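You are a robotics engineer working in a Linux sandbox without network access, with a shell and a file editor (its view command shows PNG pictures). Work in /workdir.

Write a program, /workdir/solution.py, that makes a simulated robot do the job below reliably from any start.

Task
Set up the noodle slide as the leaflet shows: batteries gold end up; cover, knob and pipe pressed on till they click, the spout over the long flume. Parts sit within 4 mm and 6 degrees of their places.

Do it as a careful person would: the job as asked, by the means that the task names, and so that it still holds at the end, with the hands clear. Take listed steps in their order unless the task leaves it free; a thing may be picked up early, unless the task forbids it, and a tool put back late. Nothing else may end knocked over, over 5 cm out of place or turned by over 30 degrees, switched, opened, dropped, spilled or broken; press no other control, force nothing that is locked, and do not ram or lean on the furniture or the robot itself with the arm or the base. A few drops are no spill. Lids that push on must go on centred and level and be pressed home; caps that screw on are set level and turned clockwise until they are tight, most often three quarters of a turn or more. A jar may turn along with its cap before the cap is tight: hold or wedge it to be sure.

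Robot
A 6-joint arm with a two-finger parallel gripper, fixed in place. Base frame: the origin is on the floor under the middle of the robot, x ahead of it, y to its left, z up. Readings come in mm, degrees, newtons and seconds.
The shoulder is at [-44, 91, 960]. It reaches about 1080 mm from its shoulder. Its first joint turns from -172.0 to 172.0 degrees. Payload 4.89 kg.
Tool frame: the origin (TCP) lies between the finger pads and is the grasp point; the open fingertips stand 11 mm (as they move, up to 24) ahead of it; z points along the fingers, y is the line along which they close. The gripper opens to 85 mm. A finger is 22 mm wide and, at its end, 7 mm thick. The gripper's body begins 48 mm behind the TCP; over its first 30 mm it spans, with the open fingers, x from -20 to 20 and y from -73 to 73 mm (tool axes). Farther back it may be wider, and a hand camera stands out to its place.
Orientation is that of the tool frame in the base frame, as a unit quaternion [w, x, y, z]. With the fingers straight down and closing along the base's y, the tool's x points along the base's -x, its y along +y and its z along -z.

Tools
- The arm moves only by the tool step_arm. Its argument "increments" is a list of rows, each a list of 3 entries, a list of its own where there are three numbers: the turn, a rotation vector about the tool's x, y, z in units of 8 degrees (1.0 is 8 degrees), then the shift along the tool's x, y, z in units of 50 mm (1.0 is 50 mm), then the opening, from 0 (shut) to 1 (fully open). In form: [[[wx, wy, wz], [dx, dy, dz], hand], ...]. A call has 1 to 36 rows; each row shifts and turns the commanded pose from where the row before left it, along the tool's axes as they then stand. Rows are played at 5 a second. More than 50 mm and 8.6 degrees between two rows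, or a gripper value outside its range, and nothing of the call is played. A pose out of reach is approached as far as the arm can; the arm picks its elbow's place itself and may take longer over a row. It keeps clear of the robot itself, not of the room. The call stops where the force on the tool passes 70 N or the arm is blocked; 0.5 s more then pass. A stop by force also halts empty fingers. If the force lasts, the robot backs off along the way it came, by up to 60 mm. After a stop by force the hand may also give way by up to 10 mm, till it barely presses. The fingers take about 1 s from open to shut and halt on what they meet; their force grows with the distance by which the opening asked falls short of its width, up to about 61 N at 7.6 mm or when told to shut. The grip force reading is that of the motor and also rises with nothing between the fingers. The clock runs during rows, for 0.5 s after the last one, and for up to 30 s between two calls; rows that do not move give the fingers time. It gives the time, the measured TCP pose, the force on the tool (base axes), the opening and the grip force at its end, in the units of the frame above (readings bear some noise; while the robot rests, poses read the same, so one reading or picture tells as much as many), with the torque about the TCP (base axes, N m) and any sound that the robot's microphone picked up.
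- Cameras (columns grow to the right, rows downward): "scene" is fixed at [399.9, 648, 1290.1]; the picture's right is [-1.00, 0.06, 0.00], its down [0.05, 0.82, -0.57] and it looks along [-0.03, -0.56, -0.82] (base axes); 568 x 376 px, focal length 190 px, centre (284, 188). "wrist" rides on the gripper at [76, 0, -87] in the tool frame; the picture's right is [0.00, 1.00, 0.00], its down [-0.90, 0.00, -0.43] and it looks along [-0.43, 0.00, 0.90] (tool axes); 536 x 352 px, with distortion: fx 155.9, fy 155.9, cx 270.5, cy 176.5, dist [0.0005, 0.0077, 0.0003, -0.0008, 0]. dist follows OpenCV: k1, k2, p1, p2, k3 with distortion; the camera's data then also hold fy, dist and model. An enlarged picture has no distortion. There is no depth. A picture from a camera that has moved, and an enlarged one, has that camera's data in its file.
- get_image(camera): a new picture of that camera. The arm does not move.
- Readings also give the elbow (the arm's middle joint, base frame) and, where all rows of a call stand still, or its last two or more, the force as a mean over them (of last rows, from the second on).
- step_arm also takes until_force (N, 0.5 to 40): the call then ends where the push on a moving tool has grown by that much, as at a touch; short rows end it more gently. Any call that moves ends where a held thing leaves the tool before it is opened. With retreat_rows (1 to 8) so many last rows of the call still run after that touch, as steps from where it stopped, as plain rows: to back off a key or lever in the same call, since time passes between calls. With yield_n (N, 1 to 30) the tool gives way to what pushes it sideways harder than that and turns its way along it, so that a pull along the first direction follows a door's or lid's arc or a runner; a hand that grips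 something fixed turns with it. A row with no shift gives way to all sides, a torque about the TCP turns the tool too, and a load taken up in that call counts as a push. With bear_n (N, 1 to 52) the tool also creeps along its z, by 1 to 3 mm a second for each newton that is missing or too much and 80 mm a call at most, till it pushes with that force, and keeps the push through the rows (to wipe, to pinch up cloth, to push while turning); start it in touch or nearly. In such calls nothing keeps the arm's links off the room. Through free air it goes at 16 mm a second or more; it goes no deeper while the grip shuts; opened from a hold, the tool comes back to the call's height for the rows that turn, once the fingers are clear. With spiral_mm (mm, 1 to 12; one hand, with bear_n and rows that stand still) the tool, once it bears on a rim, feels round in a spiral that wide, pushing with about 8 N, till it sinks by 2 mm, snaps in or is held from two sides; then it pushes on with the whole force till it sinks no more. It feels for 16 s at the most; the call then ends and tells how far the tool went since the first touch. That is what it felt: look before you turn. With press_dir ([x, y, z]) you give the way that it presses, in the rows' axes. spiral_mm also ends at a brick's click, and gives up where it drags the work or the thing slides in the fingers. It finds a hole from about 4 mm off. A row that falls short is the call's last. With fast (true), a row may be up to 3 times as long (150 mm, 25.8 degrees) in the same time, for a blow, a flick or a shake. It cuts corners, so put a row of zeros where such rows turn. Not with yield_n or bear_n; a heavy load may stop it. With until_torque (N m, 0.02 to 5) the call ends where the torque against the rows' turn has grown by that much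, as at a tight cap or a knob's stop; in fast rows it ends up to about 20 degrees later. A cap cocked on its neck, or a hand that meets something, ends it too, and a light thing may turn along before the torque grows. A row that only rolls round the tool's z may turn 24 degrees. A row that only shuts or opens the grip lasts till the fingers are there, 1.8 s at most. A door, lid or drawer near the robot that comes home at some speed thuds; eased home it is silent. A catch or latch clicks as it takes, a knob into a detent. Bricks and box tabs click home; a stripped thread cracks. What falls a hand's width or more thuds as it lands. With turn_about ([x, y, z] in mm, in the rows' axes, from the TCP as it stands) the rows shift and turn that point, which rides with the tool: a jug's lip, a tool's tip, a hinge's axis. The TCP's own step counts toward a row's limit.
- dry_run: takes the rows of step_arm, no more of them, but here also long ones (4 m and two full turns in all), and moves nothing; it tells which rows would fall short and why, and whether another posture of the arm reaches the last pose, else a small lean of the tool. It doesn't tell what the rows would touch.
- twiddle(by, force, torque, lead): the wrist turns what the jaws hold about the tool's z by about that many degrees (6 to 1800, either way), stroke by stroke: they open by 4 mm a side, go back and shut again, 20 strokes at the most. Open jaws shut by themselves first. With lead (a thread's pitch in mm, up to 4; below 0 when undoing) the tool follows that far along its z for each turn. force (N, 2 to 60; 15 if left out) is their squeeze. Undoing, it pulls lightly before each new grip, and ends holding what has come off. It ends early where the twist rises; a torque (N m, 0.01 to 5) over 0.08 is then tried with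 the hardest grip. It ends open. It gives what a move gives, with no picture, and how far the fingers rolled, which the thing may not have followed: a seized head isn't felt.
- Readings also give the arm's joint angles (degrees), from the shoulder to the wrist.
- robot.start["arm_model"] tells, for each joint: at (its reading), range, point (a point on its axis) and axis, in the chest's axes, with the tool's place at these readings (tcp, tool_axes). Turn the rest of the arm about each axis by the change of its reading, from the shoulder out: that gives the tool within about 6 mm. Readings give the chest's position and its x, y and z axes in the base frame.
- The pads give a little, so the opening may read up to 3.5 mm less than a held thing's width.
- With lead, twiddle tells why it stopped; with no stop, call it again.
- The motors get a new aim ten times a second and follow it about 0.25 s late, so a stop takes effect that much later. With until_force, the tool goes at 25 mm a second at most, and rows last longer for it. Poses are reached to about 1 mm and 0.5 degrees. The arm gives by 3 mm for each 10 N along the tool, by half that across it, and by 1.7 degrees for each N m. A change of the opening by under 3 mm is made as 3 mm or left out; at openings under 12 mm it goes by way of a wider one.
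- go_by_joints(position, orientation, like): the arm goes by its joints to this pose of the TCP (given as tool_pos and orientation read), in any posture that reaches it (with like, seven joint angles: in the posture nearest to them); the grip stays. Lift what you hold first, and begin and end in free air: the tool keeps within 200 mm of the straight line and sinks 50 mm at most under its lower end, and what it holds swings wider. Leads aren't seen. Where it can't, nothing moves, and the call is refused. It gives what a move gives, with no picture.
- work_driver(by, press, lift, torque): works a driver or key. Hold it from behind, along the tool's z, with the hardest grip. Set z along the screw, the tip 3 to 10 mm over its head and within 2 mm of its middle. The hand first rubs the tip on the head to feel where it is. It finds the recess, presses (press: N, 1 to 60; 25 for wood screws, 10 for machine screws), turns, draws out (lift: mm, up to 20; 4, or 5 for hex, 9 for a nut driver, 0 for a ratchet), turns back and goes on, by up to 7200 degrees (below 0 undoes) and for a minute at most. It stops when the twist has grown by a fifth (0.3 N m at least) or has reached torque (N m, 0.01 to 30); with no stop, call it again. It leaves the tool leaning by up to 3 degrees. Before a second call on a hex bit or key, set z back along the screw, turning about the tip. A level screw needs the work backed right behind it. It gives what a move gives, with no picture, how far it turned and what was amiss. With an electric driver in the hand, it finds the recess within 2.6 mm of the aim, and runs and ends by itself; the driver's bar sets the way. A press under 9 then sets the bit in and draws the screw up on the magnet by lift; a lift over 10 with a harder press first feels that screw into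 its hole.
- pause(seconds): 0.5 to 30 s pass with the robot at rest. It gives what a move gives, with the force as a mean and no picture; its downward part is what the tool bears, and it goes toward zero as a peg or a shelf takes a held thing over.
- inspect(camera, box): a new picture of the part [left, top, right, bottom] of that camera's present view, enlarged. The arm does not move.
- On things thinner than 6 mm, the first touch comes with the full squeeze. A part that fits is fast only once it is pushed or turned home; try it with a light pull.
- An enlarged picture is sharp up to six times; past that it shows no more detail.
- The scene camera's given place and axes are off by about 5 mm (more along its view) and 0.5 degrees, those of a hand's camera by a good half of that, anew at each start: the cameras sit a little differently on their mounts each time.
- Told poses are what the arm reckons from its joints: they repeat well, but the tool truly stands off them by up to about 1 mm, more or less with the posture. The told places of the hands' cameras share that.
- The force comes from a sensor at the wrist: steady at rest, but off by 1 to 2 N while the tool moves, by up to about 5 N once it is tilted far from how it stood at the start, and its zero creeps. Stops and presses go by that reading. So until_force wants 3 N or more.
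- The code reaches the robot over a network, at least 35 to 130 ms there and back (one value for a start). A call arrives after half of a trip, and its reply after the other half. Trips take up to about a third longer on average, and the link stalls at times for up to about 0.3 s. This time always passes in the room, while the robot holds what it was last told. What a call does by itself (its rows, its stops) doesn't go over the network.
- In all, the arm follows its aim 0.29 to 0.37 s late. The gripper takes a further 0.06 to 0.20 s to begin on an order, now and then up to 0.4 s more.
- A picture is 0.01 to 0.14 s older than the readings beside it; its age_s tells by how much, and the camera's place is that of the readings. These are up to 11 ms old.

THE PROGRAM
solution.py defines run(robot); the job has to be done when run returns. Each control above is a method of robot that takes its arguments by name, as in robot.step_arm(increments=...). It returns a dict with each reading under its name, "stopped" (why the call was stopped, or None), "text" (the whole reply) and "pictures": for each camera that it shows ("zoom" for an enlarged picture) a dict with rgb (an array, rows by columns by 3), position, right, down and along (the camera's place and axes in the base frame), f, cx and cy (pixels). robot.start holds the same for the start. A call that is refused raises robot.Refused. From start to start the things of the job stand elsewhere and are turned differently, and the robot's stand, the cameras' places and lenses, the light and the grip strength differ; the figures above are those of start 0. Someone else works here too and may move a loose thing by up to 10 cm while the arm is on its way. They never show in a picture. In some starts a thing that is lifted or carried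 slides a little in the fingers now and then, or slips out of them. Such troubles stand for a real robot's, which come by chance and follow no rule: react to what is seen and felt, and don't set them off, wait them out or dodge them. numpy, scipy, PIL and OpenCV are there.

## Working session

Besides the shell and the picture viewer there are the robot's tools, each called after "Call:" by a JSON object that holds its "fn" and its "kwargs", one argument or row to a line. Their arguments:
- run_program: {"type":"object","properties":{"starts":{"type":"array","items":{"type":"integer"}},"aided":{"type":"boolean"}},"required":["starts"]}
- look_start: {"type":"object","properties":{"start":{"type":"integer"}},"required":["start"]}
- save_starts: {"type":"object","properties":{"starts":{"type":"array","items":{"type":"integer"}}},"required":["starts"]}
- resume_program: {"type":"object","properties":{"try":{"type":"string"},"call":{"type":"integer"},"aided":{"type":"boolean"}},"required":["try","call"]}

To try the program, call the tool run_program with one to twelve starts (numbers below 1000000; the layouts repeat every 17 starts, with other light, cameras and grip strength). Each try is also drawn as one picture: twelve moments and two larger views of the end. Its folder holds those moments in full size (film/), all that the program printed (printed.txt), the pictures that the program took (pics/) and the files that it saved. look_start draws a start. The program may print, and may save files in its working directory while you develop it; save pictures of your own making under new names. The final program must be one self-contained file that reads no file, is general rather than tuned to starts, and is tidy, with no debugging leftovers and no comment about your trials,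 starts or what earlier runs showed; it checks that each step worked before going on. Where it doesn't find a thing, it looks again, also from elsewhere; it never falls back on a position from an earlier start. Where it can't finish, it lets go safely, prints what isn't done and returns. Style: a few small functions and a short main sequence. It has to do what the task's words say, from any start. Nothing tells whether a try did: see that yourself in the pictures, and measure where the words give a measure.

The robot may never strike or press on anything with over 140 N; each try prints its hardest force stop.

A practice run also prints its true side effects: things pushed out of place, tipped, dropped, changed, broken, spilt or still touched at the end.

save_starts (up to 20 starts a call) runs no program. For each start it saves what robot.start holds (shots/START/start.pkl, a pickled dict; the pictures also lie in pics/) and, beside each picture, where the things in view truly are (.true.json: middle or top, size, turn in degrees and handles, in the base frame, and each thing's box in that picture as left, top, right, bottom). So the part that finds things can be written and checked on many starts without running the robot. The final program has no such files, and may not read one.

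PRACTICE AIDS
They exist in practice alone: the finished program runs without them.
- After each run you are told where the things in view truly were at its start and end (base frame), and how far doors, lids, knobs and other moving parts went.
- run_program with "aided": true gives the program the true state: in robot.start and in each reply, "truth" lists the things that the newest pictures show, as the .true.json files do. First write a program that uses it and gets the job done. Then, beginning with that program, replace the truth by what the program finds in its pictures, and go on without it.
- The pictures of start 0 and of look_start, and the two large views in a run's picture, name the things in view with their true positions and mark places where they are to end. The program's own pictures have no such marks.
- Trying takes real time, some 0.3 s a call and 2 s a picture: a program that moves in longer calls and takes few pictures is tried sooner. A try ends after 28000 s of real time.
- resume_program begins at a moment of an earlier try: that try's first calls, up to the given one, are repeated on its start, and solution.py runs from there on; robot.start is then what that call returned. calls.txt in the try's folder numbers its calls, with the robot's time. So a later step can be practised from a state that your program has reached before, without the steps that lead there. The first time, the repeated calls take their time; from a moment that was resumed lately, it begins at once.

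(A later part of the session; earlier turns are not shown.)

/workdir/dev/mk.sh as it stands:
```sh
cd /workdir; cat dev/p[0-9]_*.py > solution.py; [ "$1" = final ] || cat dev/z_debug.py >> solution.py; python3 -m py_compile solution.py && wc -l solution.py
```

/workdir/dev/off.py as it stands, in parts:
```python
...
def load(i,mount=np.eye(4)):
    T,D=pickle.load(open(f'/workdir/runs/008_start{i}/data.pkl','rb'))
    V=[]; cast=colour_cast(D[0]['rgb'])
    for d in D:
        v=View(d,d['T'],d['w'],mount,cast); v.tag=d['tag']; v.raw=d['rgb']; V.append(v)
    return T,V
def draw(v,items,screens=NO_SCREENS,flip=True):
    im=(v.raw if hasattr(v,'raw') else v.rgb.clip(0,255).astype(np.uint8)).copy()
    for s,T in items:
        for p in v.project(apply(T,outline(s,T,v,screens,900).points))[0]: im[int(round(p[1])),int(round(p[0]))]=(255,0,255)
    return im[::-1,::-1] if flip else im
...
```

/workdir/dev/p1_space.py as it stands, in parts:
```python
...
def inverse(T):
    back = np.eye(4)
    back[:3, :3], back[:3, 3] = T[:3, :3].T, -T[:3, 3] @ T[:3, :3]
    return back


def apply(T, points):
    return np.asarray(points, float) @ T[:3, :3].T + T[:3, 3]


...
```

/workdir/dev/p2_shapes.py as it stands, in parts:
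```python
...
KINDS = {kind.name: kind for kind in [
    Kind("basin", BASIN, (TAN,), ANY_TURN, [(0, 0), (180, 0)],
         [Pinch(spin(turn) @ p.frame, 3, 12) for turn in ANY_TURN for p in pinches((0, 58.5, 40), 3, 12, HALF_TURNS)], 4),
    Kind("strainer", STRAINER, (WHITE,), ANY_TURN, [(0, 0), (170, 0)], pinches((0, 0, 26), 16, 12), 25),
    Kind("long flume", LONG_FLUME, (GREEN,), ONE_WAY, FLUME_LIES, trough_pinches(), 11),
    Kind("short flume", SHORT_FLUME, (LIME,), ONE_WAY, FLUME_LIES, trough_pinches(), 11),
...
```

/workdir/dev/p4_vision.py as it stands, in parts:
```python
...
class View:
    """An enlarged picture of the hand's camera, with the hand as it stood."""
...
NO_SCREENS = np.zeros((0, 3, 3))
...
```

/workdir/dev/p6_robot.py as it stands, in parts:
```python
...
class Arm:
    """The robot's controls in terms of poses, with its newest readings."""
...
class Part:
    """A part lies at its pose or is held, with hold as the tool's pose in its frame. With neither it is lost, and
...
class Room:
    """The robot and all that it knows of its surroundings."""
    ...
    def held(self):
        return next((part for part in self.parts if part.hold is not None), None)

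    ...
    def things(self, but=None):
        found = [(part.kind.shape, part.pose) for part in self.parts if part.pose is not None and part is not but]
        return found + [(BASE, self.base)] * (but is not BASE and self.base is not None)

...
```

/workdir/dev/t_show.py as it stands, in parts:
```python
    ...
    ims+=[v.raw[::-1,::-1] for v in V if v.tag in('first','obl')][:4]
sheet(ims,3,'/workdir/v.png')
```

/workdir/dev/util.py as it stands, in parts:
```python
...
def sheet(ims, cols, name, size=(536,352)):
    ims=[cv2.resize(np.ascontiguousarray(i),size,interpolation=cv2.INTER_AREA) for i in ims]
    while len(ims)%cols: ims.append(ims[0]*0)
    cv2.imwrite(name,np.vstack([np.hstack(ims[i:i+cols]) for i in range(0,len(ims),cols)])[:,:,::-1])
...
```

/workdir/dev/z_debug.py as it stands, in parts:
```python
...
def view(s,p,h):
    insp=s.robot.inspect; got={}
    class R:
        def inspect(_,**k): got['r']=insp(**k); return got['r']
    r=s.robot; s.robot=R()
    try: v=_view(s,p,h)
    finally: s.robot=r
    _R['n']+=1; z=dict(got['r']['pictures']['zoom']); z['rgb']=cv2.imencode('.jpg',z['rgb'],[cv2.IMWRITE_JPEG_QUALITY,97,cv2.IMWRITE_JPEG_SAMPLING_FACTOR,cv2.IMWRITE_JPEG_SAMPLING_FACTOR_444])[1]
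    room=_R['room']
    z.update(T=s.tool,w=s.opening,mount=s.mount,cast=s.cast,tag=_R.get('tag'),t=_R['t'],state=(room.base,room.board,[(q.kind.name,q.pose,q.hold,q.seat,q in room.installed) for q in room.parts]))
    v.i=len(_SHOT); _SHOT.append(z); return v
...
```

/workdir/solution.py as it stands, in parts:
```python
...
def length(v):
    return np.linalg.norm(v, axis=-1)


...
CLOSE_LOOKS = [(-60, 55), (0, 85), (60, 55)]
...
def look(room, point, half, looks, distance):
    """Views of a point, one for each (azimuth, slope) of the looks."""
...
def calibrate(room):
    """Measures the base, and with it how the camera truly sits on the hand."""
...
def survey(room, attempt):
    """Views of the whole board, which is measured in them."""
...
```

Call:
{"fn": "run_program", "kwargs": {
  "starts": [11],
  "aided": true
}}

```text
start 11: the program ran to its end; ended at 307 s after 141 calls; force stops 0; side effects: none; picture: runs/011_start11/film.png
truly, at the start (base frame, mm): noodle slide base middle [585.0, 200.0, 776.0], turned -90.0 degrees; pump battery middle [435.0, -90.0, 767.0], turned -112.0 degrees; dipping cup middle [697.0, -22.0, 765.0], turned -12.0 degrees; tall pillar middle [713.0, 422.0, 800.0], turned -90.0 degrees; short pillar middle [702.0, 551.0, 771.0], turned -88.0 degrees; pump battery middle [428.0, 150.0, 767.0], turned -87.0 degrees; dipping cup middle [545.0, -52.0, 765.0], turned 53.0 degrees; tall pillar middle [651.0, 422.0, 800.0], turned -90.0 degrees; short pillar middle [527.0, 422.0, 771.0], turned -90.0 degrees; noodle basin middle [694.0, -157.0, 766.0], turned -96.0 degrees; noodle strainer middle [540.0, -168.0, 760.0], turned -90.0 degrees; short flume middle [543.0, 527.0, 770.0], turned -174.0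 degrees; long flume middle [585.0, 632.0, 772.0], turned -164.0 degrees; battery cover middle [454.0, -27.0, 755.0], turned -159.0 degrees; flow knob middle [424.0, -144.0, 751.0], turned -145.0 degrees; spout pipe middle [460.0, 440.0, 817.0], turned 90.0 degrees
truly, at the end (base frame, mm): noodle slide base middle [585.0, 200.0, 776.0], turned -90.0 degrees; dipping cup middle [697.0, -22.0, 765.0], turned -12.0 degrees; tall pillar middle [713.0, 422.0, 800.0], turned -90.0 degrees; short pillar middle [702.0, 551.0, 771.0], turned -88.0 degrees; pump battery middle [428.0, 150.0, 767.0], turned -87.0 degrees; dipping cup middle [545.0, -52.0, 765.0], turned 53.0 degrees; tall pillar middle [651.0, 422.0, 800.0], turned -90.0 degrees; short pillar middle [527.0, 422.0, 771.0], turned -90.0 degrees; noodle basin middle [694.0, -157.0, 766.0], turned -96.0 degrees; noodle strainer middle [540.0, -168.0, 760.0], turned -90.0 degrees; short flume middle [543.0, 527.0, 770.0], turned -174.0 degrees; long flume middle [585.0, 632.0, 772.0], turned -164.0 degrees; battery cover middle [454.0, -27.0, 755.0], turned -159.0 degrees; spout pipe middle [460.0, 440.0, 817.0], turned 90.0 degrees; teal t-shirt middle [621.0, 940.0, 752.0], its own corners (two of the hem, then the upper outer ends) [[571.0, 917.0, 733.0], [625.0, 946.0, 732.0], [654.0, 878.0, 731.0], [578.0, 1055.0, 731.0]], the middle of its top edge [667.0, 975.0, 732.0], 22% lying open
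 307 Stopped, as the battery isn't to be found. Not done: battery, battery, cover, knob, basin, strainer, short pillar, short pillar, tall pillar, tall pillar, short flume, long flume, pipe, cup, cup.
cpu 65, 67 pictures
```

```bash
cd /workdir; wc -l dev/p*_*.py dev/z_debug.py; cat runs/011_start11/log.txt | cut -c1-200; cat >> dev/off.py <<'E'
def shots(run):
    D=pickle.load(open(glob.glob(f'/workdir/runs/{run}*/views.pkl')[0],'rb')); return D
def mkview(d,mount=None):
    d=dict(d); d['rgb']=cv2.imdecode(d['rgb'],1); v=View(d,d['T'],d['w'],d['mount'] if mount is None else mount,d['cast']); v.raw=d['rgb']; v.tag=d['tag']; return v
def mkroom(d):
    r=Room.__new__(Room); r.base,r.board,P=d['state']; r.parts=[]; r.installed=[]
    for n,T,h,s,i in P:
        p=Part(KINDS[n],T,h,None,s); r.parts.append(p)
        if i: r.installed.append(p)
    r.arm=Arm.__new__(Arm); r.arm.tool=d['T']; r.arm.opening=r.arm.asked=d['w']; return r
def show(D,idx,state=None,cols=3,size=(536,352),out='/workdir/v.png'):
    ims=[]
    for i in idx:
        r=mkroom(D[min(i+1,len(D)-1) if state is None else state]); it=[x for x in r.things()]
        if r.held and D[i]['tag'] and D[i]['tag'].startswith(('meas','deli')): it.append((r.held.kind.shape,D[i]['T']@inverse(r.held.hold)))
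        v=mkview(D[i]); sc=np.vstack([NO_SCREENS]+[apply(T,s.corners)[s.faces] for s,T in it])
        im=np.ascontiguousarray(draw(v,it,sc)); cv2.putText(im,f"{i} {D[i]['tag']}",(3,14),0,.5,(255,0,0),1); ims.append(im)
    sheet(ims,cols,out,size)
E
cat > dev/sh.py <<'E'
from off import *
D=shots(sys.argv[1]); a=eval(sys.argv[2]); show(D,a,eval(sys.argv[3]) if len(sys.argv)>3 else None,*([] if len(a)>4 else [2,(804,528)]))
E
cd dev; python3 sh.py 011 'range(7,17)' 18
```

```text
   91 dev/p1_space.py
  213 dev/p2_shapes.py
   91 dev/p3_arm.py
  227 dev/p4_vision.py
  128 dev/p5_search.py
  177 dev/p6_robot.py
  202 dev/p7_look.py
  281 dev/p8_job.py
   62 dev/z_debug.py
 1472 total
  23 c14 calibrate (([585.3, 199.7, 742.9], 'yaw -90.1 tilt 0.0'), array([-3.4,  3. ,  2.7])) [2s v0]
  61 c35 best_match ('basin', None) [1s v17]
  61 c35 best_match ('strainer', (np.float64(0.44), [541.4, -168.7, 767.2], 'yaw -57.7 tilt 174.3')) [2s v17]
  61 c35 best_match ('long flume', (np.float64(0.53), [586.4, 628.6, 773.7], 'yaw -165.3 tilt 10.7')) [3s v17]
  61 c35 best_match ('short flume', (np.float64(0.54), [537.9, 527.9, 779.4], 'yaw -175.4 tilt 3.2')) [2s v17]
  61 c35 best_match ('pipe', (np.float64(0.53), [442.1, 419.2, 817.9], 'yaw -173.6 tilt 0.0')) [2s v17]
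  61 c35 best_match ('tall pillar', (np.float64(0.62), [713.6, 421.1, 800.9], 'yaw -99.0 tilt 0.0')) [1s v17]
  61 c35 best_match ('tall pillar', (np.float64(0.59), [651.3, 421.0, 800.9], 'yaw -92.6 tilt 0.0')) [1s v17]
  61 c35 best_match ('short pillar', (np.float64(0.71), [702.8, 550.7, 772.4], 'yaw -92.6 tilt 0.0')) [2s v17]
  61 c35 best_match ('short pillar', (np.float64(0.71), [527.0, 420.9, 772.4], 'yaw -87.6 tilt 0.0')) [1s v17]
  61 c35 best_match ('battery', (np.float64(0.41), [435.5, -90.0, 766.7], 'yaw -175.4 tilt 0.0')) [2s v17]
  61 c35 best_match ('battery', (np.float64(0.4), [428.7, 150.4, 766.7], 'yaw 135.5 tilt 0.0')) [2s v17]
  61 c35 best_match ('cup', None) [2s v17]
  61 c35 best_match ('cup', None) [2s v17]
  61 c35 best_match ('knob', (np.float64(0.66), [424.4, -144.2, 751.9], 'yaw 26.3 tilt 0.0')) [2s v17]
  61 c35 best_match ('cover', (np.float64(0.67), [453.9, -27.3, 755.7], 'yaw -159.2 tilt 0.0')) [3s v17]
 124 c56 best_match ('basin', (np.float64(0.46), [694.6, -157.6, 766.9], 'yaw -87.9 tilt 0.0')) [0s v27]
 124 c56 best_match ('strainer', (np.float64(0.64), [540.6, -168.2, 760.9], 'yaw -93.2 tilt 0.0')) [2s v27]
 124 c56 best_match ('cup', (np.float64(0.41), [698.3, -23.6, 765.9], 'yaw -116.3 tilt 0.0')) [2s v27]
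 124 c56 best_match ('cup', None) [2s v27]
 169 c77 best_match ('basin', None) [1s v37]
 169 c77 best_match ('battery', None) [1s v37]
 169 c77 best_match ('battery', None) [1s v37]
 169 c77 best_match ('cup', None) [2s v37]
 169 c77 best_match ('cup', None) [2s v37]
 216 c98 best_match ('basin', (np.float64(0.47), [694.6, -157.7, 766.9], 'yaw -89.2 tilt 0.0')) [1s v47]
 216 c98 best_match ('battery', (np.float64(0.42), [428.2, 149.6, 766.7], 'yaw -51.4 tilt 0.0')) [1s v47]
 216 c98 best_match ('battery', (np.float64(0.37), [435.8, -89.7, 766.7], 'yaw 178.2 tilt 0.0')) [1s v47]
 216 c98 best_match ('cup', (np.float64(0.4), [699.1, -22.5, 765.9], 'yaw -91.4 tilt 0.0')) [2s v47]
 216 c98 best_match ('cup', None) [2s v47]
 264 c120 best_match ('cup', None) [2s v57]
 264 c120 best_match ('cup', None) [2s v57]
 307 c141 best_match ('battery', None) [2s v67]
 307 c141 best_match ('cup', (np.float64(0.4), [698.0, -23.2, 765.9], 'yaw 14.4 tilt 0.0')) [2s v67]
 307 c141 best_match ('cup', None) [2s v67]
 307 c141 !!! Stopped, as the battery isn't to be found. Not done: battery, battery, cover, knob, basin, strainer, short pillar, short pillar, tall pillar, tall pillar, short flume, long flume, pipe, 
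```

View /workdir/v.png

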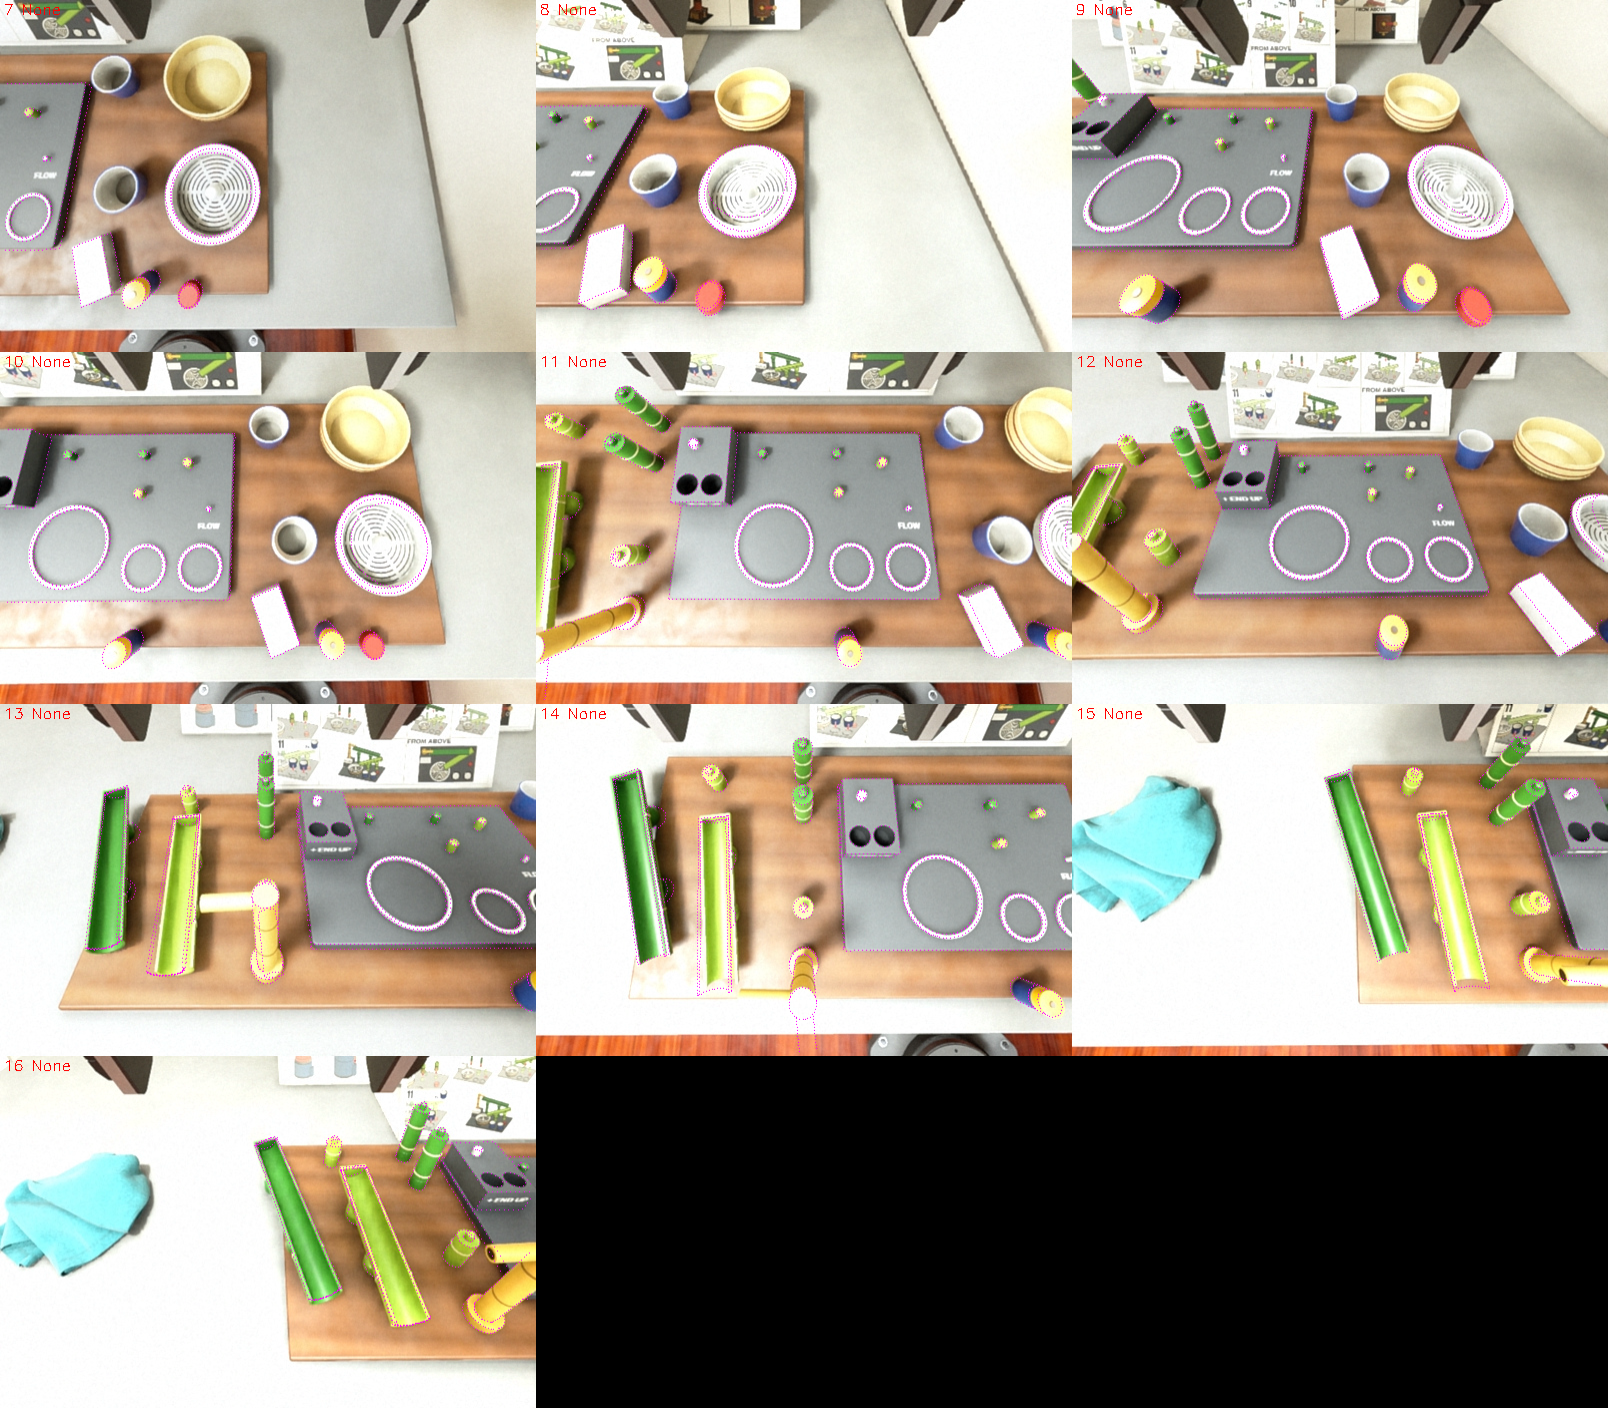

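```bash
cd /workdir; sed -i "s/    _R\['n'\]+=1; z=dict/    _R.setdefault('truth',[]).extend(got['r'].get('truth') or []); _R['n']+=1; z=dict/" dev/z_debug.py; cat > dev/collect2.py <<'E'

def _run(robot):
    room=Room(robot); calibrate(room); survey(room,0); TT=[]
    for t in _R['truth']:
        if not any(t['name']==o['name'] and length(np.subtract(t['centre'],o['centre']))<10 for o in TT): TT.append(t)
    for t in sorted(TT,key=lambda t:-t['centre'][1]):
        k=[k for k in KINDS.values() if k.name==t['name'] or k.name==t['name'].split()[-1]]
        if k:
            half=k[0].shape.radius+100; _R['tag']='close '+k[0].name
            look(room,np.array(t['centre']),half,CLOSE_LOOKS,max(280,2.2*half))
E
sh dev/mk.sh; cat dev/collect2.py >> solution.py
```

```text
1472 solution.py
```

Call:
{"fn": "run_program", "kwargs": {
  "starts": [17,18,19,20,21,22,23,24,25,26,27,31],
  "aided": true
}}

```text
start 17: the program ran to its end; ended at 254 s after 125 calls; force stops 0; side effects: none; picture: runs/012_start17/film.png
truly, at the start (base frame, mm): noodle slide base middle [685.0, 300.0, 776.0], turned -90.0 degrees; pump battery middle [523.0, 303.0, 767.0], turned 169.0 degrees; dipping cup middle [805.0, 62.0, 765.0], turned -90.0 degrees; tall pillar middle [813.0, 522.0, 800.0], turned -90.0 degrees; short pillar middle [708.0, 520.0, 771.0], turned 0.0 degrees; pump battery middle [560.0, 15.0, 767.0], turned -90.0 degrees; dipping cup middle [704.0, 38.0, 765.0], turned -173.0 degrees; tall pillar middle [751.0, 522.0, 800.0], turned -90.0 degrees; short pillar middle [529.0, 415.0, 771.0], turned -179.0 degrees; noodle basin middle [831.0, -65.0, 766.0], turned 158.0 degrees; noodle strainer middle [640.0, -68.0, 760.0], turned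 -90.0 degrees; short flume middle [672.0, 618.0, 770.0], turned -180.0 degrees; long flume middle [639.0, 755.0, 766.0], turned 49.0 degrees; battery cover middle [526.0, 193.0, 755.0], turned 9.0 degrees; flow knob middle [530.0, 85.0, 751.0], turned 157.0 degrees; spout pipe middle [611.0, 516.0, 755.0], turned 92.0 degrees
truly, at the end (base frame, mm): noodle slide base middle [685.0, 300.0, 776.0], turned -90.0 degrees; pump battery middle [523.0, 303.0, 767.0], turned 169.0 degrees; dipping cup middle [805.0, 62.0, 765.0], turned -90.0 degrees; tall pillar middle [813.0, 522.0, 800.0], turned -90.0 degrees; short pillar middle [708.0, 520.0, 771.0], turned 0.0 degrees; pump battery middle [560.0, 15.0, 767.0], turned -90.0 degrees; dipping cup middle [704.0, 38.0, 765.0], turned -173.0 degrees; tall pillar middle [751.0, 522.0, 800.0], turned -90.0 degrees; short pillar middle [529.0, 415.0, 771.0], turned -179.0 degrees; noodle basin middle [831.0, -65.0, 766.0], turned 158.0 degrees; noodle strainer middle [640.0, -68.0, 760.0], turned -90.0 degrees; short flume middle [672.0, 618.0, 770.0], turned -180.0 degrees; long flume middle [639.0, 755.0, 766.0], turned 49.0 degrees; battery cover middle [526.0, 193.0, 755.0], turned 9.0 degrees; flow knob middle [530.0, 85.0, 751.0], turned 157.0 degrees; spout pipe middle [611.0, 516.0, 755.0], turned 92.0 degrees
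cpu 8, 62 pictures

start 18: the program ran to its end; ended at 263 s after 124 calls; force stops 0; side effects: none; picture: runs/012_start18/film.png
truly, at the start (base frame, mm): noodle slide base middle [635.0, 300.0, 776.0], turned -90.0 degrees; pump battery middle [503.0, 87.0, 767.0], turned 160.0 degrees; dipping cup middle [755.0, 62.0, 765.0], turned -90.0 degrees; tall pillar middle [763.0, 522.0, 800.0], turned -90.0 degrees; short pillar middle [476.0, 458.0, 771.0], turned -162.0 degrees; pump battery middle [481.0, -17.0, 767.0], turned 57.0 degrees; dipping cup middle [665.0, 62.0, 765.0], turned -90.0 degrees; tall pillar middle [701.0, 522.0, 800.0], turned -90.0 degrees; short pillar middle [577.0, 522.0, 771.0], turned -90.0 degrees; noodle basin middle [760.0, -74.0, 766.0], turned -92.0 degrees; noodle strainer middle [590.0, -68.0, 760.0], turned -90.0 degrees; short flume middle [622.0, 618.0, 770.0], turned 180.0 degrees; long flume middle [741.0, 714.0, 772.0], turned -23.0 degrees; battery cover middle [585.0, 40.0, 755.0], turned 164.0 degrees; flow knob middle [454.0, -85.0, 743.0], turned -78.0 degrees; spout pipe middle [518.0, 528.0, 750.0], turned -82.0 degrees
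truly, at the end (base frame, mm): noodle slide base middle [635.0, 300.0, 776.0], turned -90.0 degrees; pump battery middle [503.0, 87.0, 767.0], turned 160.0 degrees; dipping cup middle [755.0, 62.0, 765.0], turned -90.0 degrees; tall pillar middle [763.0, 522.0, 800.0], turned -90.0 degrees; short pillar middle [476.0, 458.0, 771.0], turned -162.0 degrees; pump battery middle [481.0, -17.0, 767.0], turned 57.0 degrees; dipping cup middle [665.0, 62.0, 765.0], turned -90.0 degrees; tall pillar middle [701.0, 522.0, 800.0], turned -90.0 degrees; short pillar middle [577.0, 522.0, 771.0], turned -90.0 degrees; noodle basin middle [760.0, -74.0, 766.0], turned -92.0 degrees; noodle strainer middle [590.0, -68.0, 760.0], turned -90.0 degrees; short flume middle [622.0, 618.0, 770.0], turned 180.0 degrees; long flume middle [741.0, 714.0, 772.0], turned -23.0 degrees; battery cover middle [585.0, 40.0, 755.0], turned 164.0 degrees; flow knob middle [454.0, -85.0, 743.0], turned -78.0 degrees; spout pipe middle [518.0, 528.0, 750.0], turned -82.0 degrees
cpu 8, 62 pictures

start 19: the program ran to its end; ended at 265 s after 124 calls; force stops 0; side effects: none; picture: runs/012_start19/film.png
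truly, at the start (base frame, mm): noodle slide base middle [635.0, 200.0, 776.0], turned -90.0 degrees; pump battery middle [499.0, -56.0, 767.0], turned 152.0 degrees; dipping cup middle [841.0, -91.0, 753.0], turned 113.0 degrees; tall pillar middle [763.0, 422.0, 800.0], turned -90.0 degrees; short pillar middle [639.0, 422.0, 771.0], turned -90.0 degrees; pump battery middle [474.0, 80.0, 767.0], turned 100.0 degrees; dipping cup middle [656.0, -34.0, 765.0], turned 56.0 degrees; tall pillar middle [701.0, 422.0, 800.0], turned -90.0 degrees; short pillar middle [602.0, 421.0, 771.0], turned 94.0 degrees; noodle basin middle [727.0, -165.0, 766.0], turned -90.0 degrees; noodle strainer middle [506.0, -172.0, 760.0], turned -40.0 degrees; short flume middle [622.0, 518.0, 770.0], turned -180.0 degrees; long flume middle [633.0, 595.0, 772.0], turned -180.0 degrees; battery cover middle [583.0, -40.0, 755.0], turned -90.0 degrees; flow knob middle [496.0, 128.0, 751.0], turned -173.0 degrees; spout pipe middle [491.0, 339.0, 750.0], turned -53.0 degrees
truly, at the end (base frame, mm): noodle slide base middle [635.0, 200.0, 776.0], turned -90.0 degrees; pump battery middle [499.0, -56.0, 767.0], turned 152.0 degrees; dipping cup middle [841.0, -91.0, 753.0], turned 113.0 degrees; tall pillar middle [763.0, 422.0, 800.0], turned -90.0 degrees; short pillar middle [639.0, 422.0, 771.0], turned -90.0 degrees; pump battery middle [474.0, 80.0, 767.0], turned 100.0 degrees; dipping cup middle [656.0, -34.0, 765.0], turned 56.0 degrees; tall pillar middle [701.0, 422.0, 800.0], turned -90.0 degrees; short pillar middle [602.0, 421.0, 771.0], turned 94.0 degrees; noodle basin middle [727.0, -165.0, 766.0], turned -90.0 degrees; noodle strainer middle [506.0, -172.0, 760.0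], turned -40.0 degrees; short flume middle [622.0, 518.0, 770.0], turned -180.0 degrees; long flume middle [633.0, 595.0, 772.0], turned -180.0 degrees; battery cover middle [583.0, -40.0, 755.0], turned -90.0 degrees; flow knob middle [496.0, 128.0, 751.0], turned -173.0 degrees; spout pipe middle [491.0, 339.0, 750.0], turned -53.0 degrees
cpu 7, 62 pictures

start 20: the program ran to its end; ended at 256 s after 125 calls; force stops 0; side effects: none; picture: runs/012_start20/film.png
truly, at the start (base frame, mm): noodle slide base middle [531.0, 197.0, 776.0], turned -90.0 degrees; pump battery middle [407.0, -29.0, 767.0], turned -90.0 degrees; dipping cup middle [634.0, -24.0, 765.0], turned -97.0 degrees; tall pillar middle [658.0, 419.0, 800.0], turned -90.0 degrees; short pillar middle [465.0, 401.0, 771.0], turned 156.0 degrees; pump battery middle [383.0, 32.0, 767.0], turned 62.0 degrees; dipping cup middle [562.0, -41.0, 765.0], turned -90.0 degrees; tall pillar middle [596.0, 419.0, 800.0], turned -90.0 degrees; short pillar middle [392.0, 115.0, 771.0], turned 34.0 degrees; noodle basin middle [686.0, -160.0, 766.0], turned -163.0 degrees; noodle strainer middle [488.0, -171.0, 760.0], turned -90.0 degrees; short flume middle [517.0, 515.0, 770.0], turned -180.0 degrees; long flume middle [476.0, 633.0, 769.0], turned -23.0 degrees; battery cover middle [480.0, -44.0, 755.0], turned -90.0 degrees; flow knob middle [377.0, -134.0, 751.0], turned -152.0 degrees; spout pipe middle [362.0, 195.0, 751.0], turned 155.0 degrees
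truly, at the end (base frame, mm): noodle slide base middle [531.0, 197.0, 776.0], turned -90.0 degrees; pump battery middle [407.0, -29.0, 767.0], turned -90.0 degrees; dipping cup middle [634.0, -24.0, 765.0], turned -97.0 degrees; tall pillar middle [658.0, 419.0, 800.0], turned -90.0 degrees; short pillar middle [465.0, 401.0, 771.0], turned 156.0 degrees; pump battery middle [383.0, 32.0, 767.0], turned 62.0 degrees; dipping cup middle [562.0, -41.0, 765.0], turned -90.0 degrees; tall pillar middle [596.0, 419.0, 800.0], turned -90.0 degrees; short pillar middle [392.0, 115.0, 771.0], turned 34.0 degrees; noodle basin middle [686.0, -160.0, 766.0], turned -163.0 degrees; noodle strainer middle [488.0, -171.0, 760.0], turned -90.0 degrees; short flume middle [517.0, 515.0, 770.0], turned -180.0 degrees; long flume middle [476.0, 633.0, 769.0], turned -23.0 degrees; battery cover middle [480.0, -44.0, 755.0], turned -90.0 degrees; flow knob middle [377.0, -134.0, 751.0], turned -152.0 degrees; spout pipe middle [362.0, 195.0, 751.0], turned 155.0 degrees
cpu 7, 62 pictures

start 21: the program ran to its end; ended at 272 s after 126 calls; force stops 0; side effects: none; picture: runs/012_start21/film.png
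truly, at the start (base frame, mm): noodle slide base middle [585.0, 300.0, 776.0], turned -90.0 degrees; pump battery middle [441.0, 124.0, 767.0], turned 160.0 degrees; dipping cup middle [699.0, 44.0, 765.0], turned 75.0 degrees; tall pillar middle [713.0, 522.0, 800.0], turned -90.0 degrees; short pillar middle [551.0, 522.0, 771.0], turned -61.0 degrees; pump battery middle [484.0, 90.0, 767.0], turned -88.0 degrees; dipping cup middle [604.0, 55.0, 765.0], turned -29.0 degrees; tall pillar middle [651.0, 522.0, 800.0], turned -90.0 degrees; short pillar middle [428.0, 516.0, 771.0], turned 87.0 degrees; noodle basin middle [677.0, -65.0, 766.0], turned -90.0 degrees; noodle strainer middle [540.0, -68.0, 760.0], turned -90.0 degrees; short flume middle [655.0, 597.0, 770.0], turned 12.0 degrees; long flume middle [543.0, 725.0, 772.0], turned 166.0 degrees; battery cover middle [533.0, 60.0, 755.0], turned -90.0 degrees; flow knob middle [470.0, 46.0, 751.0], turned -165.0 degrees; spout pipe middle [418.0, 337.0, 751.0], turned -2.0 degrees
truly, at the end (base frame, mm): noodle slide base middle [585.0, 300.0, 776.0], turned -90.0 degrees; pump battery middle [441.0, 124.0, 767.0], turned 160.0 degrees; dipping cup middle [699.0, 44.0, 765.0], turned 75.0 degrees; tall pillar middle [713.0, 522.0, 800.0], turned -90.0 degrees; short pillar middle [551.0, 522.0, 771.0], turned -61.0 degrees; pump battery middle [484.0, 90.0, 767.0], turned -88.0 degrees; dipping cup middle [604.0, 55.0, 765.0], turned -29.0 degrees; tall pillar middle [651.0, 522.0, 800.0], turned -90.0 degrees; short pillar middle [428.0, 516.0, 771.0], turned 87.0 degrees; noodle basin middle [677.0, -65.0, 766.0], turned -90.0 degrees; noodle strainer middle [540.0, -68.0, 760.0], turned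 -90.0 degrees; short flume middle [655.0, 597.0, 770.0], turned 12.0 degrees; long flume middle [543.0, 725.0, 772.0], turned 166.0 degrees; battery cover middle [533.0, 60.0, 755.0], turned -90.0 degrees; flow knob middle [470.0, 46.0, 751.0], turned -165.0 degrees; spout pipe middle [418.0, 337.0, 751.0], turned -2.0 degrees
cpu 7, 62 pictures

start 22: the program ran to its end; ended at 257 s after 125 calls; force stops 0; side effects: none; picture: runs/012_start22/film.png
truly, at the start (base frame, mm): noodle slide base middle [635.0, 250.0, 776.0], turned -90.0 degrees; pump battery middle [486.0, 40.0, 767.0], turned 43.0 degrees; dipping cup middle [775.0, -7.0, 765.0], turned -179.0 degrees; tall pillar middle [763.0, 472.0, 800.0], turned -90.0 degrees; short pillar middle [537.0, 451.0, 771.0], turned 164.0 degrees; pump battery middle [579.0, 42.0, 767.0], turned 145.0 degrees; dipping cup middle [685.0, 27.0, 765.0], turned -161.0 degrees; tall pillar middle [701.0, 472.0, 800.0], turned -90.0 degrees; short pillar middle [577.0, 472.0, 771.0], turned -90.0 degrees; noodle basin middle [727.0, -115.0, 766.0], turned -90.0 degrees; noodle strainer middle [560.0, -84.0, 760.0], turned 0.0 degrees; short flume middle [588.0, 571.0, 770.0], turned 15.0 degrees; long flume middle [610.0, 701.0, 769.0], turned -154.0 degrees; battery cover middle [458.0, 137.0, 752.0], turned 39.0 degrees; flow knob middle [456.0, -87.0, 743.0], turned -83.0 degrees; spout pipe middle [452.0, 435.0, 749.0], turned 148.0 degrees
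truly, at the end (base frame, mm): noodle slide base middle [635.0, 250.0, 776.0], turned -90.0 degrees; pump battery middle [486.0, 40.0, 767.0], turned 43.0 degrees; dipping cup middle [775.0, -7.0, 765.0], turned -179.0 degrees; tall pillar middle [763.0, 472.0, 800.0], turned -90.0 degrees; short pillar middle [537.0, 451.0, 771.0], turned 164.0 degrees; pump battery middle [579.0, 42.0, 767.0], turned 145.0 degrees; dipping cup middle [685.0, 27.0, 765.0], turned -161.0 degrees; tall pillar middle [701.0, 472.0, 800.0], turned -90.0 degrees; short pillar middle [577.0, 472.0, 771.0], turned -90.0 degrees; noodle basin middle [727.0, -115.0, 766.0], turned -90.0 degrees; noodle strainer middle [560.0, -84.0, 760.0], turned 0.0 degrees; short flume middle [588.0, 571.0, 770.0], turned 15.0 degrees; long flume middle [610.0, 701.0, 769.0], turned -154.0 degrees; battery cover middle [458.0, 137.0, 752.0], turned 39.0 degrees; flow knob middle [456.0, -87.0, 743.0], turned -83.0 degrees; spout pipe middle [452.0, 435.0, 749.0], turned 148.0 degrees
cpu 8, 62 pictures

start 23: the program ran to its end; ended at 258 s after 124 calls; force stops 0; side effects: none; picture: runs/012_start23/film.png
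truly, at the start (base frame, mm): noodle slide base middle [585.0, 100.0, 776.0], turned -90.0 degrees; pump battery middle [437.0, 139.0, 767.0], turned -48.0 degrees; dipping cup middle [792.0, -193.0, 753.0], turned 79.0 degrees; tall pillar middle [713.0, 322.0, 800.0], turned -90.0 degrees; short pillar middle [598.0, 339.0, 771.0], turned -132.0 degrees; pump battery middle [426.0, -165.0, 767.0], turned 84.0 degrees; dipping cup middle [615.0, -138.0, 765.0], turned -90.0 degrees; tall pillar middle [651.0, 322.0, 800.0], turned -90.0 degrees; short pillar middle [446.0, 275.0, 771.0], turned 111.0 degrees; noodle basin middle [677.0, -265.0, 766.0], turned -90.0 degrees; noodle strainer middle [540.0, -268.0, 760.0], turned -90.0 degrees; short flume middle [572.0, 418.0, 770.0], turned 180.0 degrees; long flume middle [543.0, 501.0, 772.0], turned 4.0 degrees; battery cover middle [536.0, -169.0, 755.0], turned 9.0 degrees; flow knob middle [435.0, -257.0, 751.0], turned 93.0 degrees; spout pipe middle [444.0, 394.0, 755.0], turned -25.0 degrees
truly, at the end (base frame, mm): noodle slide base middle [585.0, 100.0, 776.0], turned -90.0 degrees; pump battery middle [437.0, 139.0, 767.0], turned -48.0 degrees; dipping cup middle [792.0, -193.0, 753.0], turned 79.0 degrees; tall pillar middle [713.0, 322.0, 800.0], turned -90.0 degrees; short pillar middle [598.0, 339.0, 771.0], turned -132.0 degrees; pump battery middle [426.0, -165.0, 767.0], turned 84.0 degrees; dipping cup middle [615.0, -138.0, 765.0], turned -90.0 degrees; tall pillar middle [651.0, 322.0, 800.0], turned -90.0 degrees; short pillar middle [446.0, 275.0, 771.0], turned 111.0 degrees; noodle basin middle [677.0, -265.0, 766.0], turned -90.0 degrees; noodle strainer middle [540.0, -268.0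, 760.0], turned -90.0 degrees; short flume middle [572.0, 418.0, 770.0], turned 180.0 degrees; long flume middle [543.0, 501.0, 772.0], turned 4.0 degrees; battery cover middle [536.0, -169.0, 755.0], turned 9.0 degrees; flow knob middle [435.0, -257.0, 751.0], turned 93.0 degrees; spout pipe middle [444.0, 394.0, 755.0], turned -25.0 degrees
cpu 7, 62 pictures

start 24: the program ran to its end; ended at 251 s after 125 calls; force stops 0; side effects: none; picture: runs/012_start24/film.png
truly, at the start (base frame, mm): noodle slide base middle [531.0, 318.0, 776.0], turned -90.0 degrees; pump battery middle [396.0, 118.0, 767.0], turned -1.0 degrees; dipping cup middle [653.0, 81.0, 765.0], turned -90.0 degrees; tall pillar middle [657.0, 541.0, 800.0], turned -90.0 degrees; short pillar middle [546.0, 520.0, 771.0], turned 139.0 degrees; pump battery middle [382.0, 4.0, 767.0], turned -52.0 degrees; dipping cup middle [563.0, 80.0, 765.0], turned -90.0 degrees; tall pillar middle [595.0, 540.0, 800.0], turned -90.0 degrees; short pillar middle [442.0, 536.0, 771.0], turned 53.0 degrees; noodle basin middle [683.0, -46.0, 766.0], turned -117.0 degrees; noodle strainer middle [489.0, -51.0, 760.0], turned -90.0 degrees; short flume middle [596.0, 609.0, 770.0], turned -172.0 degrees; long flume middle [527.0, 716.0, 772.0], turned 3.0 degrees; battery cover middle [463.0, 76.0, 755.0], turned -74.0 degrees; flow knob middle [374.0, 173.0, 751.0], turned 52.0 degrees; spout pipe middle [366.0, 503.0, 752.0], turned 112.0 degrees
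truly, at the end (base frame, mm): noodle slide base middle [531.0, 318.0, 776.0], turned -90.0 degrees; pump battery middle [396.0, 118.0, 767.0], turned -1.0 degrees; dipping cup middle [653.0, 81.0, 765.0], turned -90.0 degrees; tall pillar middle [657.0, 541.0, 800.0], turned -90.0 degrees; short pillar middle [546.0, 520.0, 771.0], turned 139.0 degrees; pump battery middle [382.0, 4.0, 767.0], turned -52.0 degrees; dipping cup middle [563.0, 80.0, 765.0], turned -90.0 degrees; tall pillar middle [595.0, 540.0, 800.0], turned -90.0 degrees; short pillar middle [442.0, 536.0, 771.0], turned 53.0 degrees; noodle basin middle [683.0, -46.0, 766.0], turned -117.0 degrees; noodle strainer middle [489.0, -51.0, 760.0], turned -90.0 degrees; short flume middle [596.0, 609.0, 770.0], turned -172.0 degrees; long flume middle [527.0, 716.0, 772.0], turned 3.0 degrees; battery cover middle [463.0, 76.0, 755.0], turned -74.0 degrees; flow knob middle [374.0, 173.0, 751.0], turned 52.0 degrees; spout pipe middle [366.0, 503.0, 752.0], turned 112.0 degrees
cpu 7, 62 pictures

start 25: the program ran to its end; ended at 266 s after 124 calls; force stops 0; side effects: none; picture: runs/012_start25/film.png
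truly, at the start (base frame, mm): noodle slide base middle [585.0, 300.0, 776.0], turned -90.0 degrees; pump battery middle [441.0, 96.0, 767.0], turned -104.0 degrees; dipping cup middle [705.0, 62.0, 765.0], turned -90.0 degrees; tall pillar middle [713.0, 522.0, 800.0], turned -90.0 degrees; short pillar middle [440.0, 391.0, 771.0], turned 58.0 degrees; pump battery middle [544.0, 72.0, 767.0], turned 150.0 degrees; dipping cup middle [615.0, 62.0, 765.0], turned -90.0 degrees; tall pillar middle [651.0, 522.0, 800.0], turned -90.0 degrees; short pillar middle [428.0, 264.0, 771.0], turned 73.0 degrees; noodle basin middle [677.0, -65.0, 766.0], turned -90.0 degrees; noodle strainer middle [540.0, -68.0, 760.0], turned -90.0 degrees; short flume middle [572.0, 618.0, 770.0], turned -180.0 degrees; long flume middle [539.0, 717.0, 772.0], turned -168.0 degrees; battery cover middle [401.0, 187.0, 749.0], turned -89.0 degrees; flow knob middle [453.0, -50.0, 751.0], turned -90.0 degrees; spout pipe middle [460.0, 540.0, 817.0], turned 90.0 degrees
truly, at the end (base frame, mm): noodle slide base middle [585.0, 300.0, 776.0], turned -90.0 degrees; pump battery middle [441.0, 96.0, 767.0], turned -104.0 degrees; dipping cup middle [705.0, 62.0, 765.0], turned -90.0 degrees; tall pillar middle [713.0, 522.0, 800.0], turned -90.0 degrees; short pillar middle [440.0, 391.0, 771.0], turned 58.0 degrees; pump battery middle [544.0, 72.0, 767.0], turned 150.0 degrees; dipping cup middle [615.0, 62.0, 765.0], turned -90.0 degrees; tall pillar middle [651.0, 522.0, 800.0], turned -90.0 degrees; short pillar middle [428.0, 264.0, 771.0], turned 73.0 degrees; noodle basin middle [677.0, -65.0, 766.0], turned -90.0 degrees; noodle strainer middle [540.0, -68.0, 760.0], turned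 -90.0 degrees; short flume middle [572.0, 618.0, 770.0], turned -180.0 degrees; long flume middle [539.0, 717.0, 772.0], turned -168.0 degrees; battery cover middle [401.0, 187.0, 749.0], turned -89.0 degrees; flow knob middle [453.0, -50.0, 751.0], turned -90.0 degrees; spout pipe middle [460.0, 540.0, 817.0], turned 90.0 degrees
cpu 7, 62 pictures

start 26: the program ran to its end; ended at 265 s after 124 calls; force stops 0; side effects: none; picture: runs/012_start26/film.png
truly, at the start (base frame, mm): noodle slide base middle [635.0, 250.0, 776.0], turned -90.0 degrees; pump battery middle [494.0, 95.0, 767.0], turned -16.0 degrees; dipping cup middle [755.0, 12.0, 765.0], turned -90.0 degrees; tall pillar middle [763.0, 472.0, 800.0], turned -90.0 degrees; short pillar middle [474.0, 223.0, 771.0], turned 169.0 degrees; pump battery middle [480.0, -32.0, 767.0], turned 180.0 degrees; dipping cup middle [665.0, 12.0, 765.0], turned -90.0 degrees; tall pillar middle [701.0, 472.0, 800.0], turned -90.0 degrees; short pillar middle [483.0, 418.0, 771.0], turned -148.0 degrees; noodle basin middle [727.0, -115.0, 766.0], turned -90.0 degrees; noodle strainer middle [590.0, -118.0, 760.0], turned -90.0 degrees; short flume middle [622.0, 568.0, 770.0], turned -180.0 degrees; long flume middle [633.0, 645.0, 772.0], turned -180.0 degrees; battery cover middle [583.0, 10.0, 755.0], turned -90.0 degrees; flow knob middle [472.0, -119.0, 751.0], turned -102.0 degrees; spout pipe middle [478.0, 483.0, 736.0], turned -29.0 degrees
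truly, at the end (base frame, mm): noodle slide base middle [635.0, 250.0, 776.0], turned -90.0 degrees; pump battery middle [494.0, 95.0, 767.0], turned -16.0 degrees; dipping cup middle [755.0, 12.0, 765.0], turned -90.0 degrees; tall pillar middle [763.0, 472.0, 800.0], turned -90.0 degrees; short pillar middle [474.0, 223.0, 771.0], turned 169.0 degrees; pump battery middle [480.0, -32.0, 767.0], turned 180.0 degrees; dipping cup middle [665.0, 12.0, 765.0], turned -90.0 degrees; tall pillar middle [701.0, 472.0, 800.0], turned -90.0 degrees; short pillar middle [483.0, 418.0, 771.0], turned -148.0 degrees; noodle basin middle [727.0, -115.0, 766.0], turned -90.0 degrees; noodle strainer middle [590.0, -118.0, 760.0], turned -90.0 degrees; short flume middle [622.0, 568.0, 770.0], turned -180.0 degrees; long flume middle [633.0, 645.0, 772.0], turned -180.0 degrees; battery cover middle [583.0, 10.0, 755.0], turned -90.0 degrees; flow knob middle [472.0, -119.0, 751.0], turned -102.0 degrees; spout pipe middle [478.0, 483.0, 736.0], turned -29.0 degrees
cpu 7, 62 pictures

start 27: the program ran to its end; ended at 258 s after 125 calls; force stops 0; side effects: none; picture: runs/012_start27/film.png
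truly, at the start (base frame, mm): noodle slide base middle [535.0, 200.0, 776.0], turned -90.0 degrees; pump battery middle [433.0, -17.0, 767.0], turned -8.0 degrees; dipping cup middle [655.0, -38.0, 765.0], turned -90.0 degrees; tall pillar middle [663.0, 422.0, 800.0], turned -90.0 degrees; short pillar middle [383.0, 422.0, 771.0], turned 95.0 degrees; pump battery middle [387.0, 29.0, 767.0], turned 104.0 degrees; dipping cup middle [565.0, -38.0, 765.0], turned -90.0 degrees; tall pillar middle [601.0, 422.0, 800.0], turned -90.0 degrees; short pillar middle [420.0, 412.0, 771.0], turned 91.0 degrees; noodle basin middle [656.0, -161.0, 766.0], turned -83.0 degrees; noodle strainer middle [490.0, -168.0, 760.0], turned -90.0 degrees; short flume middle [584.0, 483.0, 770.0], turned 5.0 degrees; long flume middle [569.0, 662.0, 766.0], turned 41.0 degrees; battery cover middle [483.0, -40.0, 755.0], turned -90.0 degrees; flow knob middle [403.0, -150.0, 751.0], turned -90.0 degrees; spout pipe middle [351.0, 296.0, 760.0], turned -2.0 degrees
truly, at the end (base frame, mm): noodle slide base middle [535.0, 200.0, 776.0], turned -90.0 degrees; pump battery middle [433.0, -17.0, 767.0], turned -8.0 degrees; dipping cup middle [655.0, -38.0, 765.0], turned -90.0 degrees; tall pillar middle [663.0, 422.0, 800.0], turned -90.0 degrees; short pillar middle [383.0, 422.0, 771.0], turned 95.0 degrees; pump battery middle [387.0, 29.0, 767.0], turned 104.0 degrees; dipping cup middle [565.0, -38.0, 765.0], turned -90.0 degrees; tall pillar middle [601.0, 422.0, 800.0], turned -90.0 degrees; short pillar middle [420.0, 412.0, 771.0], turned 91.0 degrees; noodle basin middle [656.0, -161.0, 766.0], turned -83.0 degrees; noodle strainer middle [490.0, -168.0, 760.0], turned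 -90.0 degrees; short flume middle [584.0, 483.0, 770.0], turned 5.0 degrees; long flume middle [569.0, 662.0, 766.0], turned 41.0 degrees; battery cover middle [483.0, -40.0, 755.0], turned -90.0 degrees; flow knob middle [403.0, -150.0, 751.0], turned -90.0 degrees; spout pipe middle [351.0, 296.0, 760.0], turned -2.0 degrees
cpu 7, 62 pictures

start 31: the program ran to its end; ended at 266 s after 125 calls; force stops 0; side effects: none; picture: runs/012_start31/film.png
truly, at the start (base frame, mm): noodle slide base middle [585.0, 200.0, 776.0], turned -90.0 degrees; pump battery middle [485.0, 0.0, 767.0], turned -31.0 degrees; dipping cup middle [769.0, -54.0, 759.0], turned -174.0 degrees; tall pillar middle [713.0, 422.0, 800.0], turned -90.0 degrees; short pillar middle [433.0, 555.0, 771.0], turned -140.0 degrees; pump battery middle [460.0, -85.0, 767.0], turned -90.0 degrees; dipping cup middle [577.0, -41.0, 765.0], turned 24.0 degrees; tall pillar middle [651.0, 422.0, 800.0], turned -90.0 degrees; short pillar middle [428.0, 333.0, 771.0], turned 90.0 degrees; noodle basin middle [677.0, -165.0, 766.0], turned -90.0 degrees; noodle strainer middle [540.0, -168.0, 760.0], turned -90.0 degrees; short flume middle [572.0, 518.0, 770.0], turned 180.0 degrees; long flume middle [575.0, 607.0, 772.0], turned 2.0 degrees; battery cover middle [413.0, 86.0, 753.0], turned -41.0 degrees; flow knob middle [435.0, 159.0, 751.0], turned -131.0 degrees; spout pipe middle [429.0, 419.0, 736.0], turned 48.0 degrees
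truly, at the end (base frame, mm): noodle slide base middle [585.0, 200.0, 776.0], turned -90.0 degrees; pump battery middle [485.0, 0.0, 767.0], turned -31.0 degrees; dipping cup middle [769.0, -54.0, 759.0], turned -174.0 degrees; tall pillar middle [713.0, 422.0, 800.0], turned -90.0 degrees; short pillar middle [433.0, 555.0, 771.0], turned -140.0 degrees; pump battery middle [460.0, -85.0, 767.0], turned -90.0 degrees; dipping cup middle [577.0, -41.0, 765.0], turned 24.0 degrees; tall pillar middle [651.0, 422.0, 800.0], turned -90.0 degrees; short pillar middle [428.0, 333.0, 771.0], turned 90.0 degrees; noodle basin middle [677.0, -165.0, 766.0], turned -90.0 degrees; noodle strainer middle [540.0, -168.0, 760.0], turned -90.0 degrees; short flume middle [572.0, 518.0, 770.0], turned 180.0 degrees; long flume middle [575.0, 607.0, 772.0], turned 2.0 degrees; battery cover middle [413.0, 86.0, 753.0], turned -41.0 degrees; flow knob middle [435.0, 159.0, 751.0], turned -131.0 degrees; spout pipe middle [429.0, 419.0, 736.0], turned 48.0 degrees
cpu 7, 62 pictures
```

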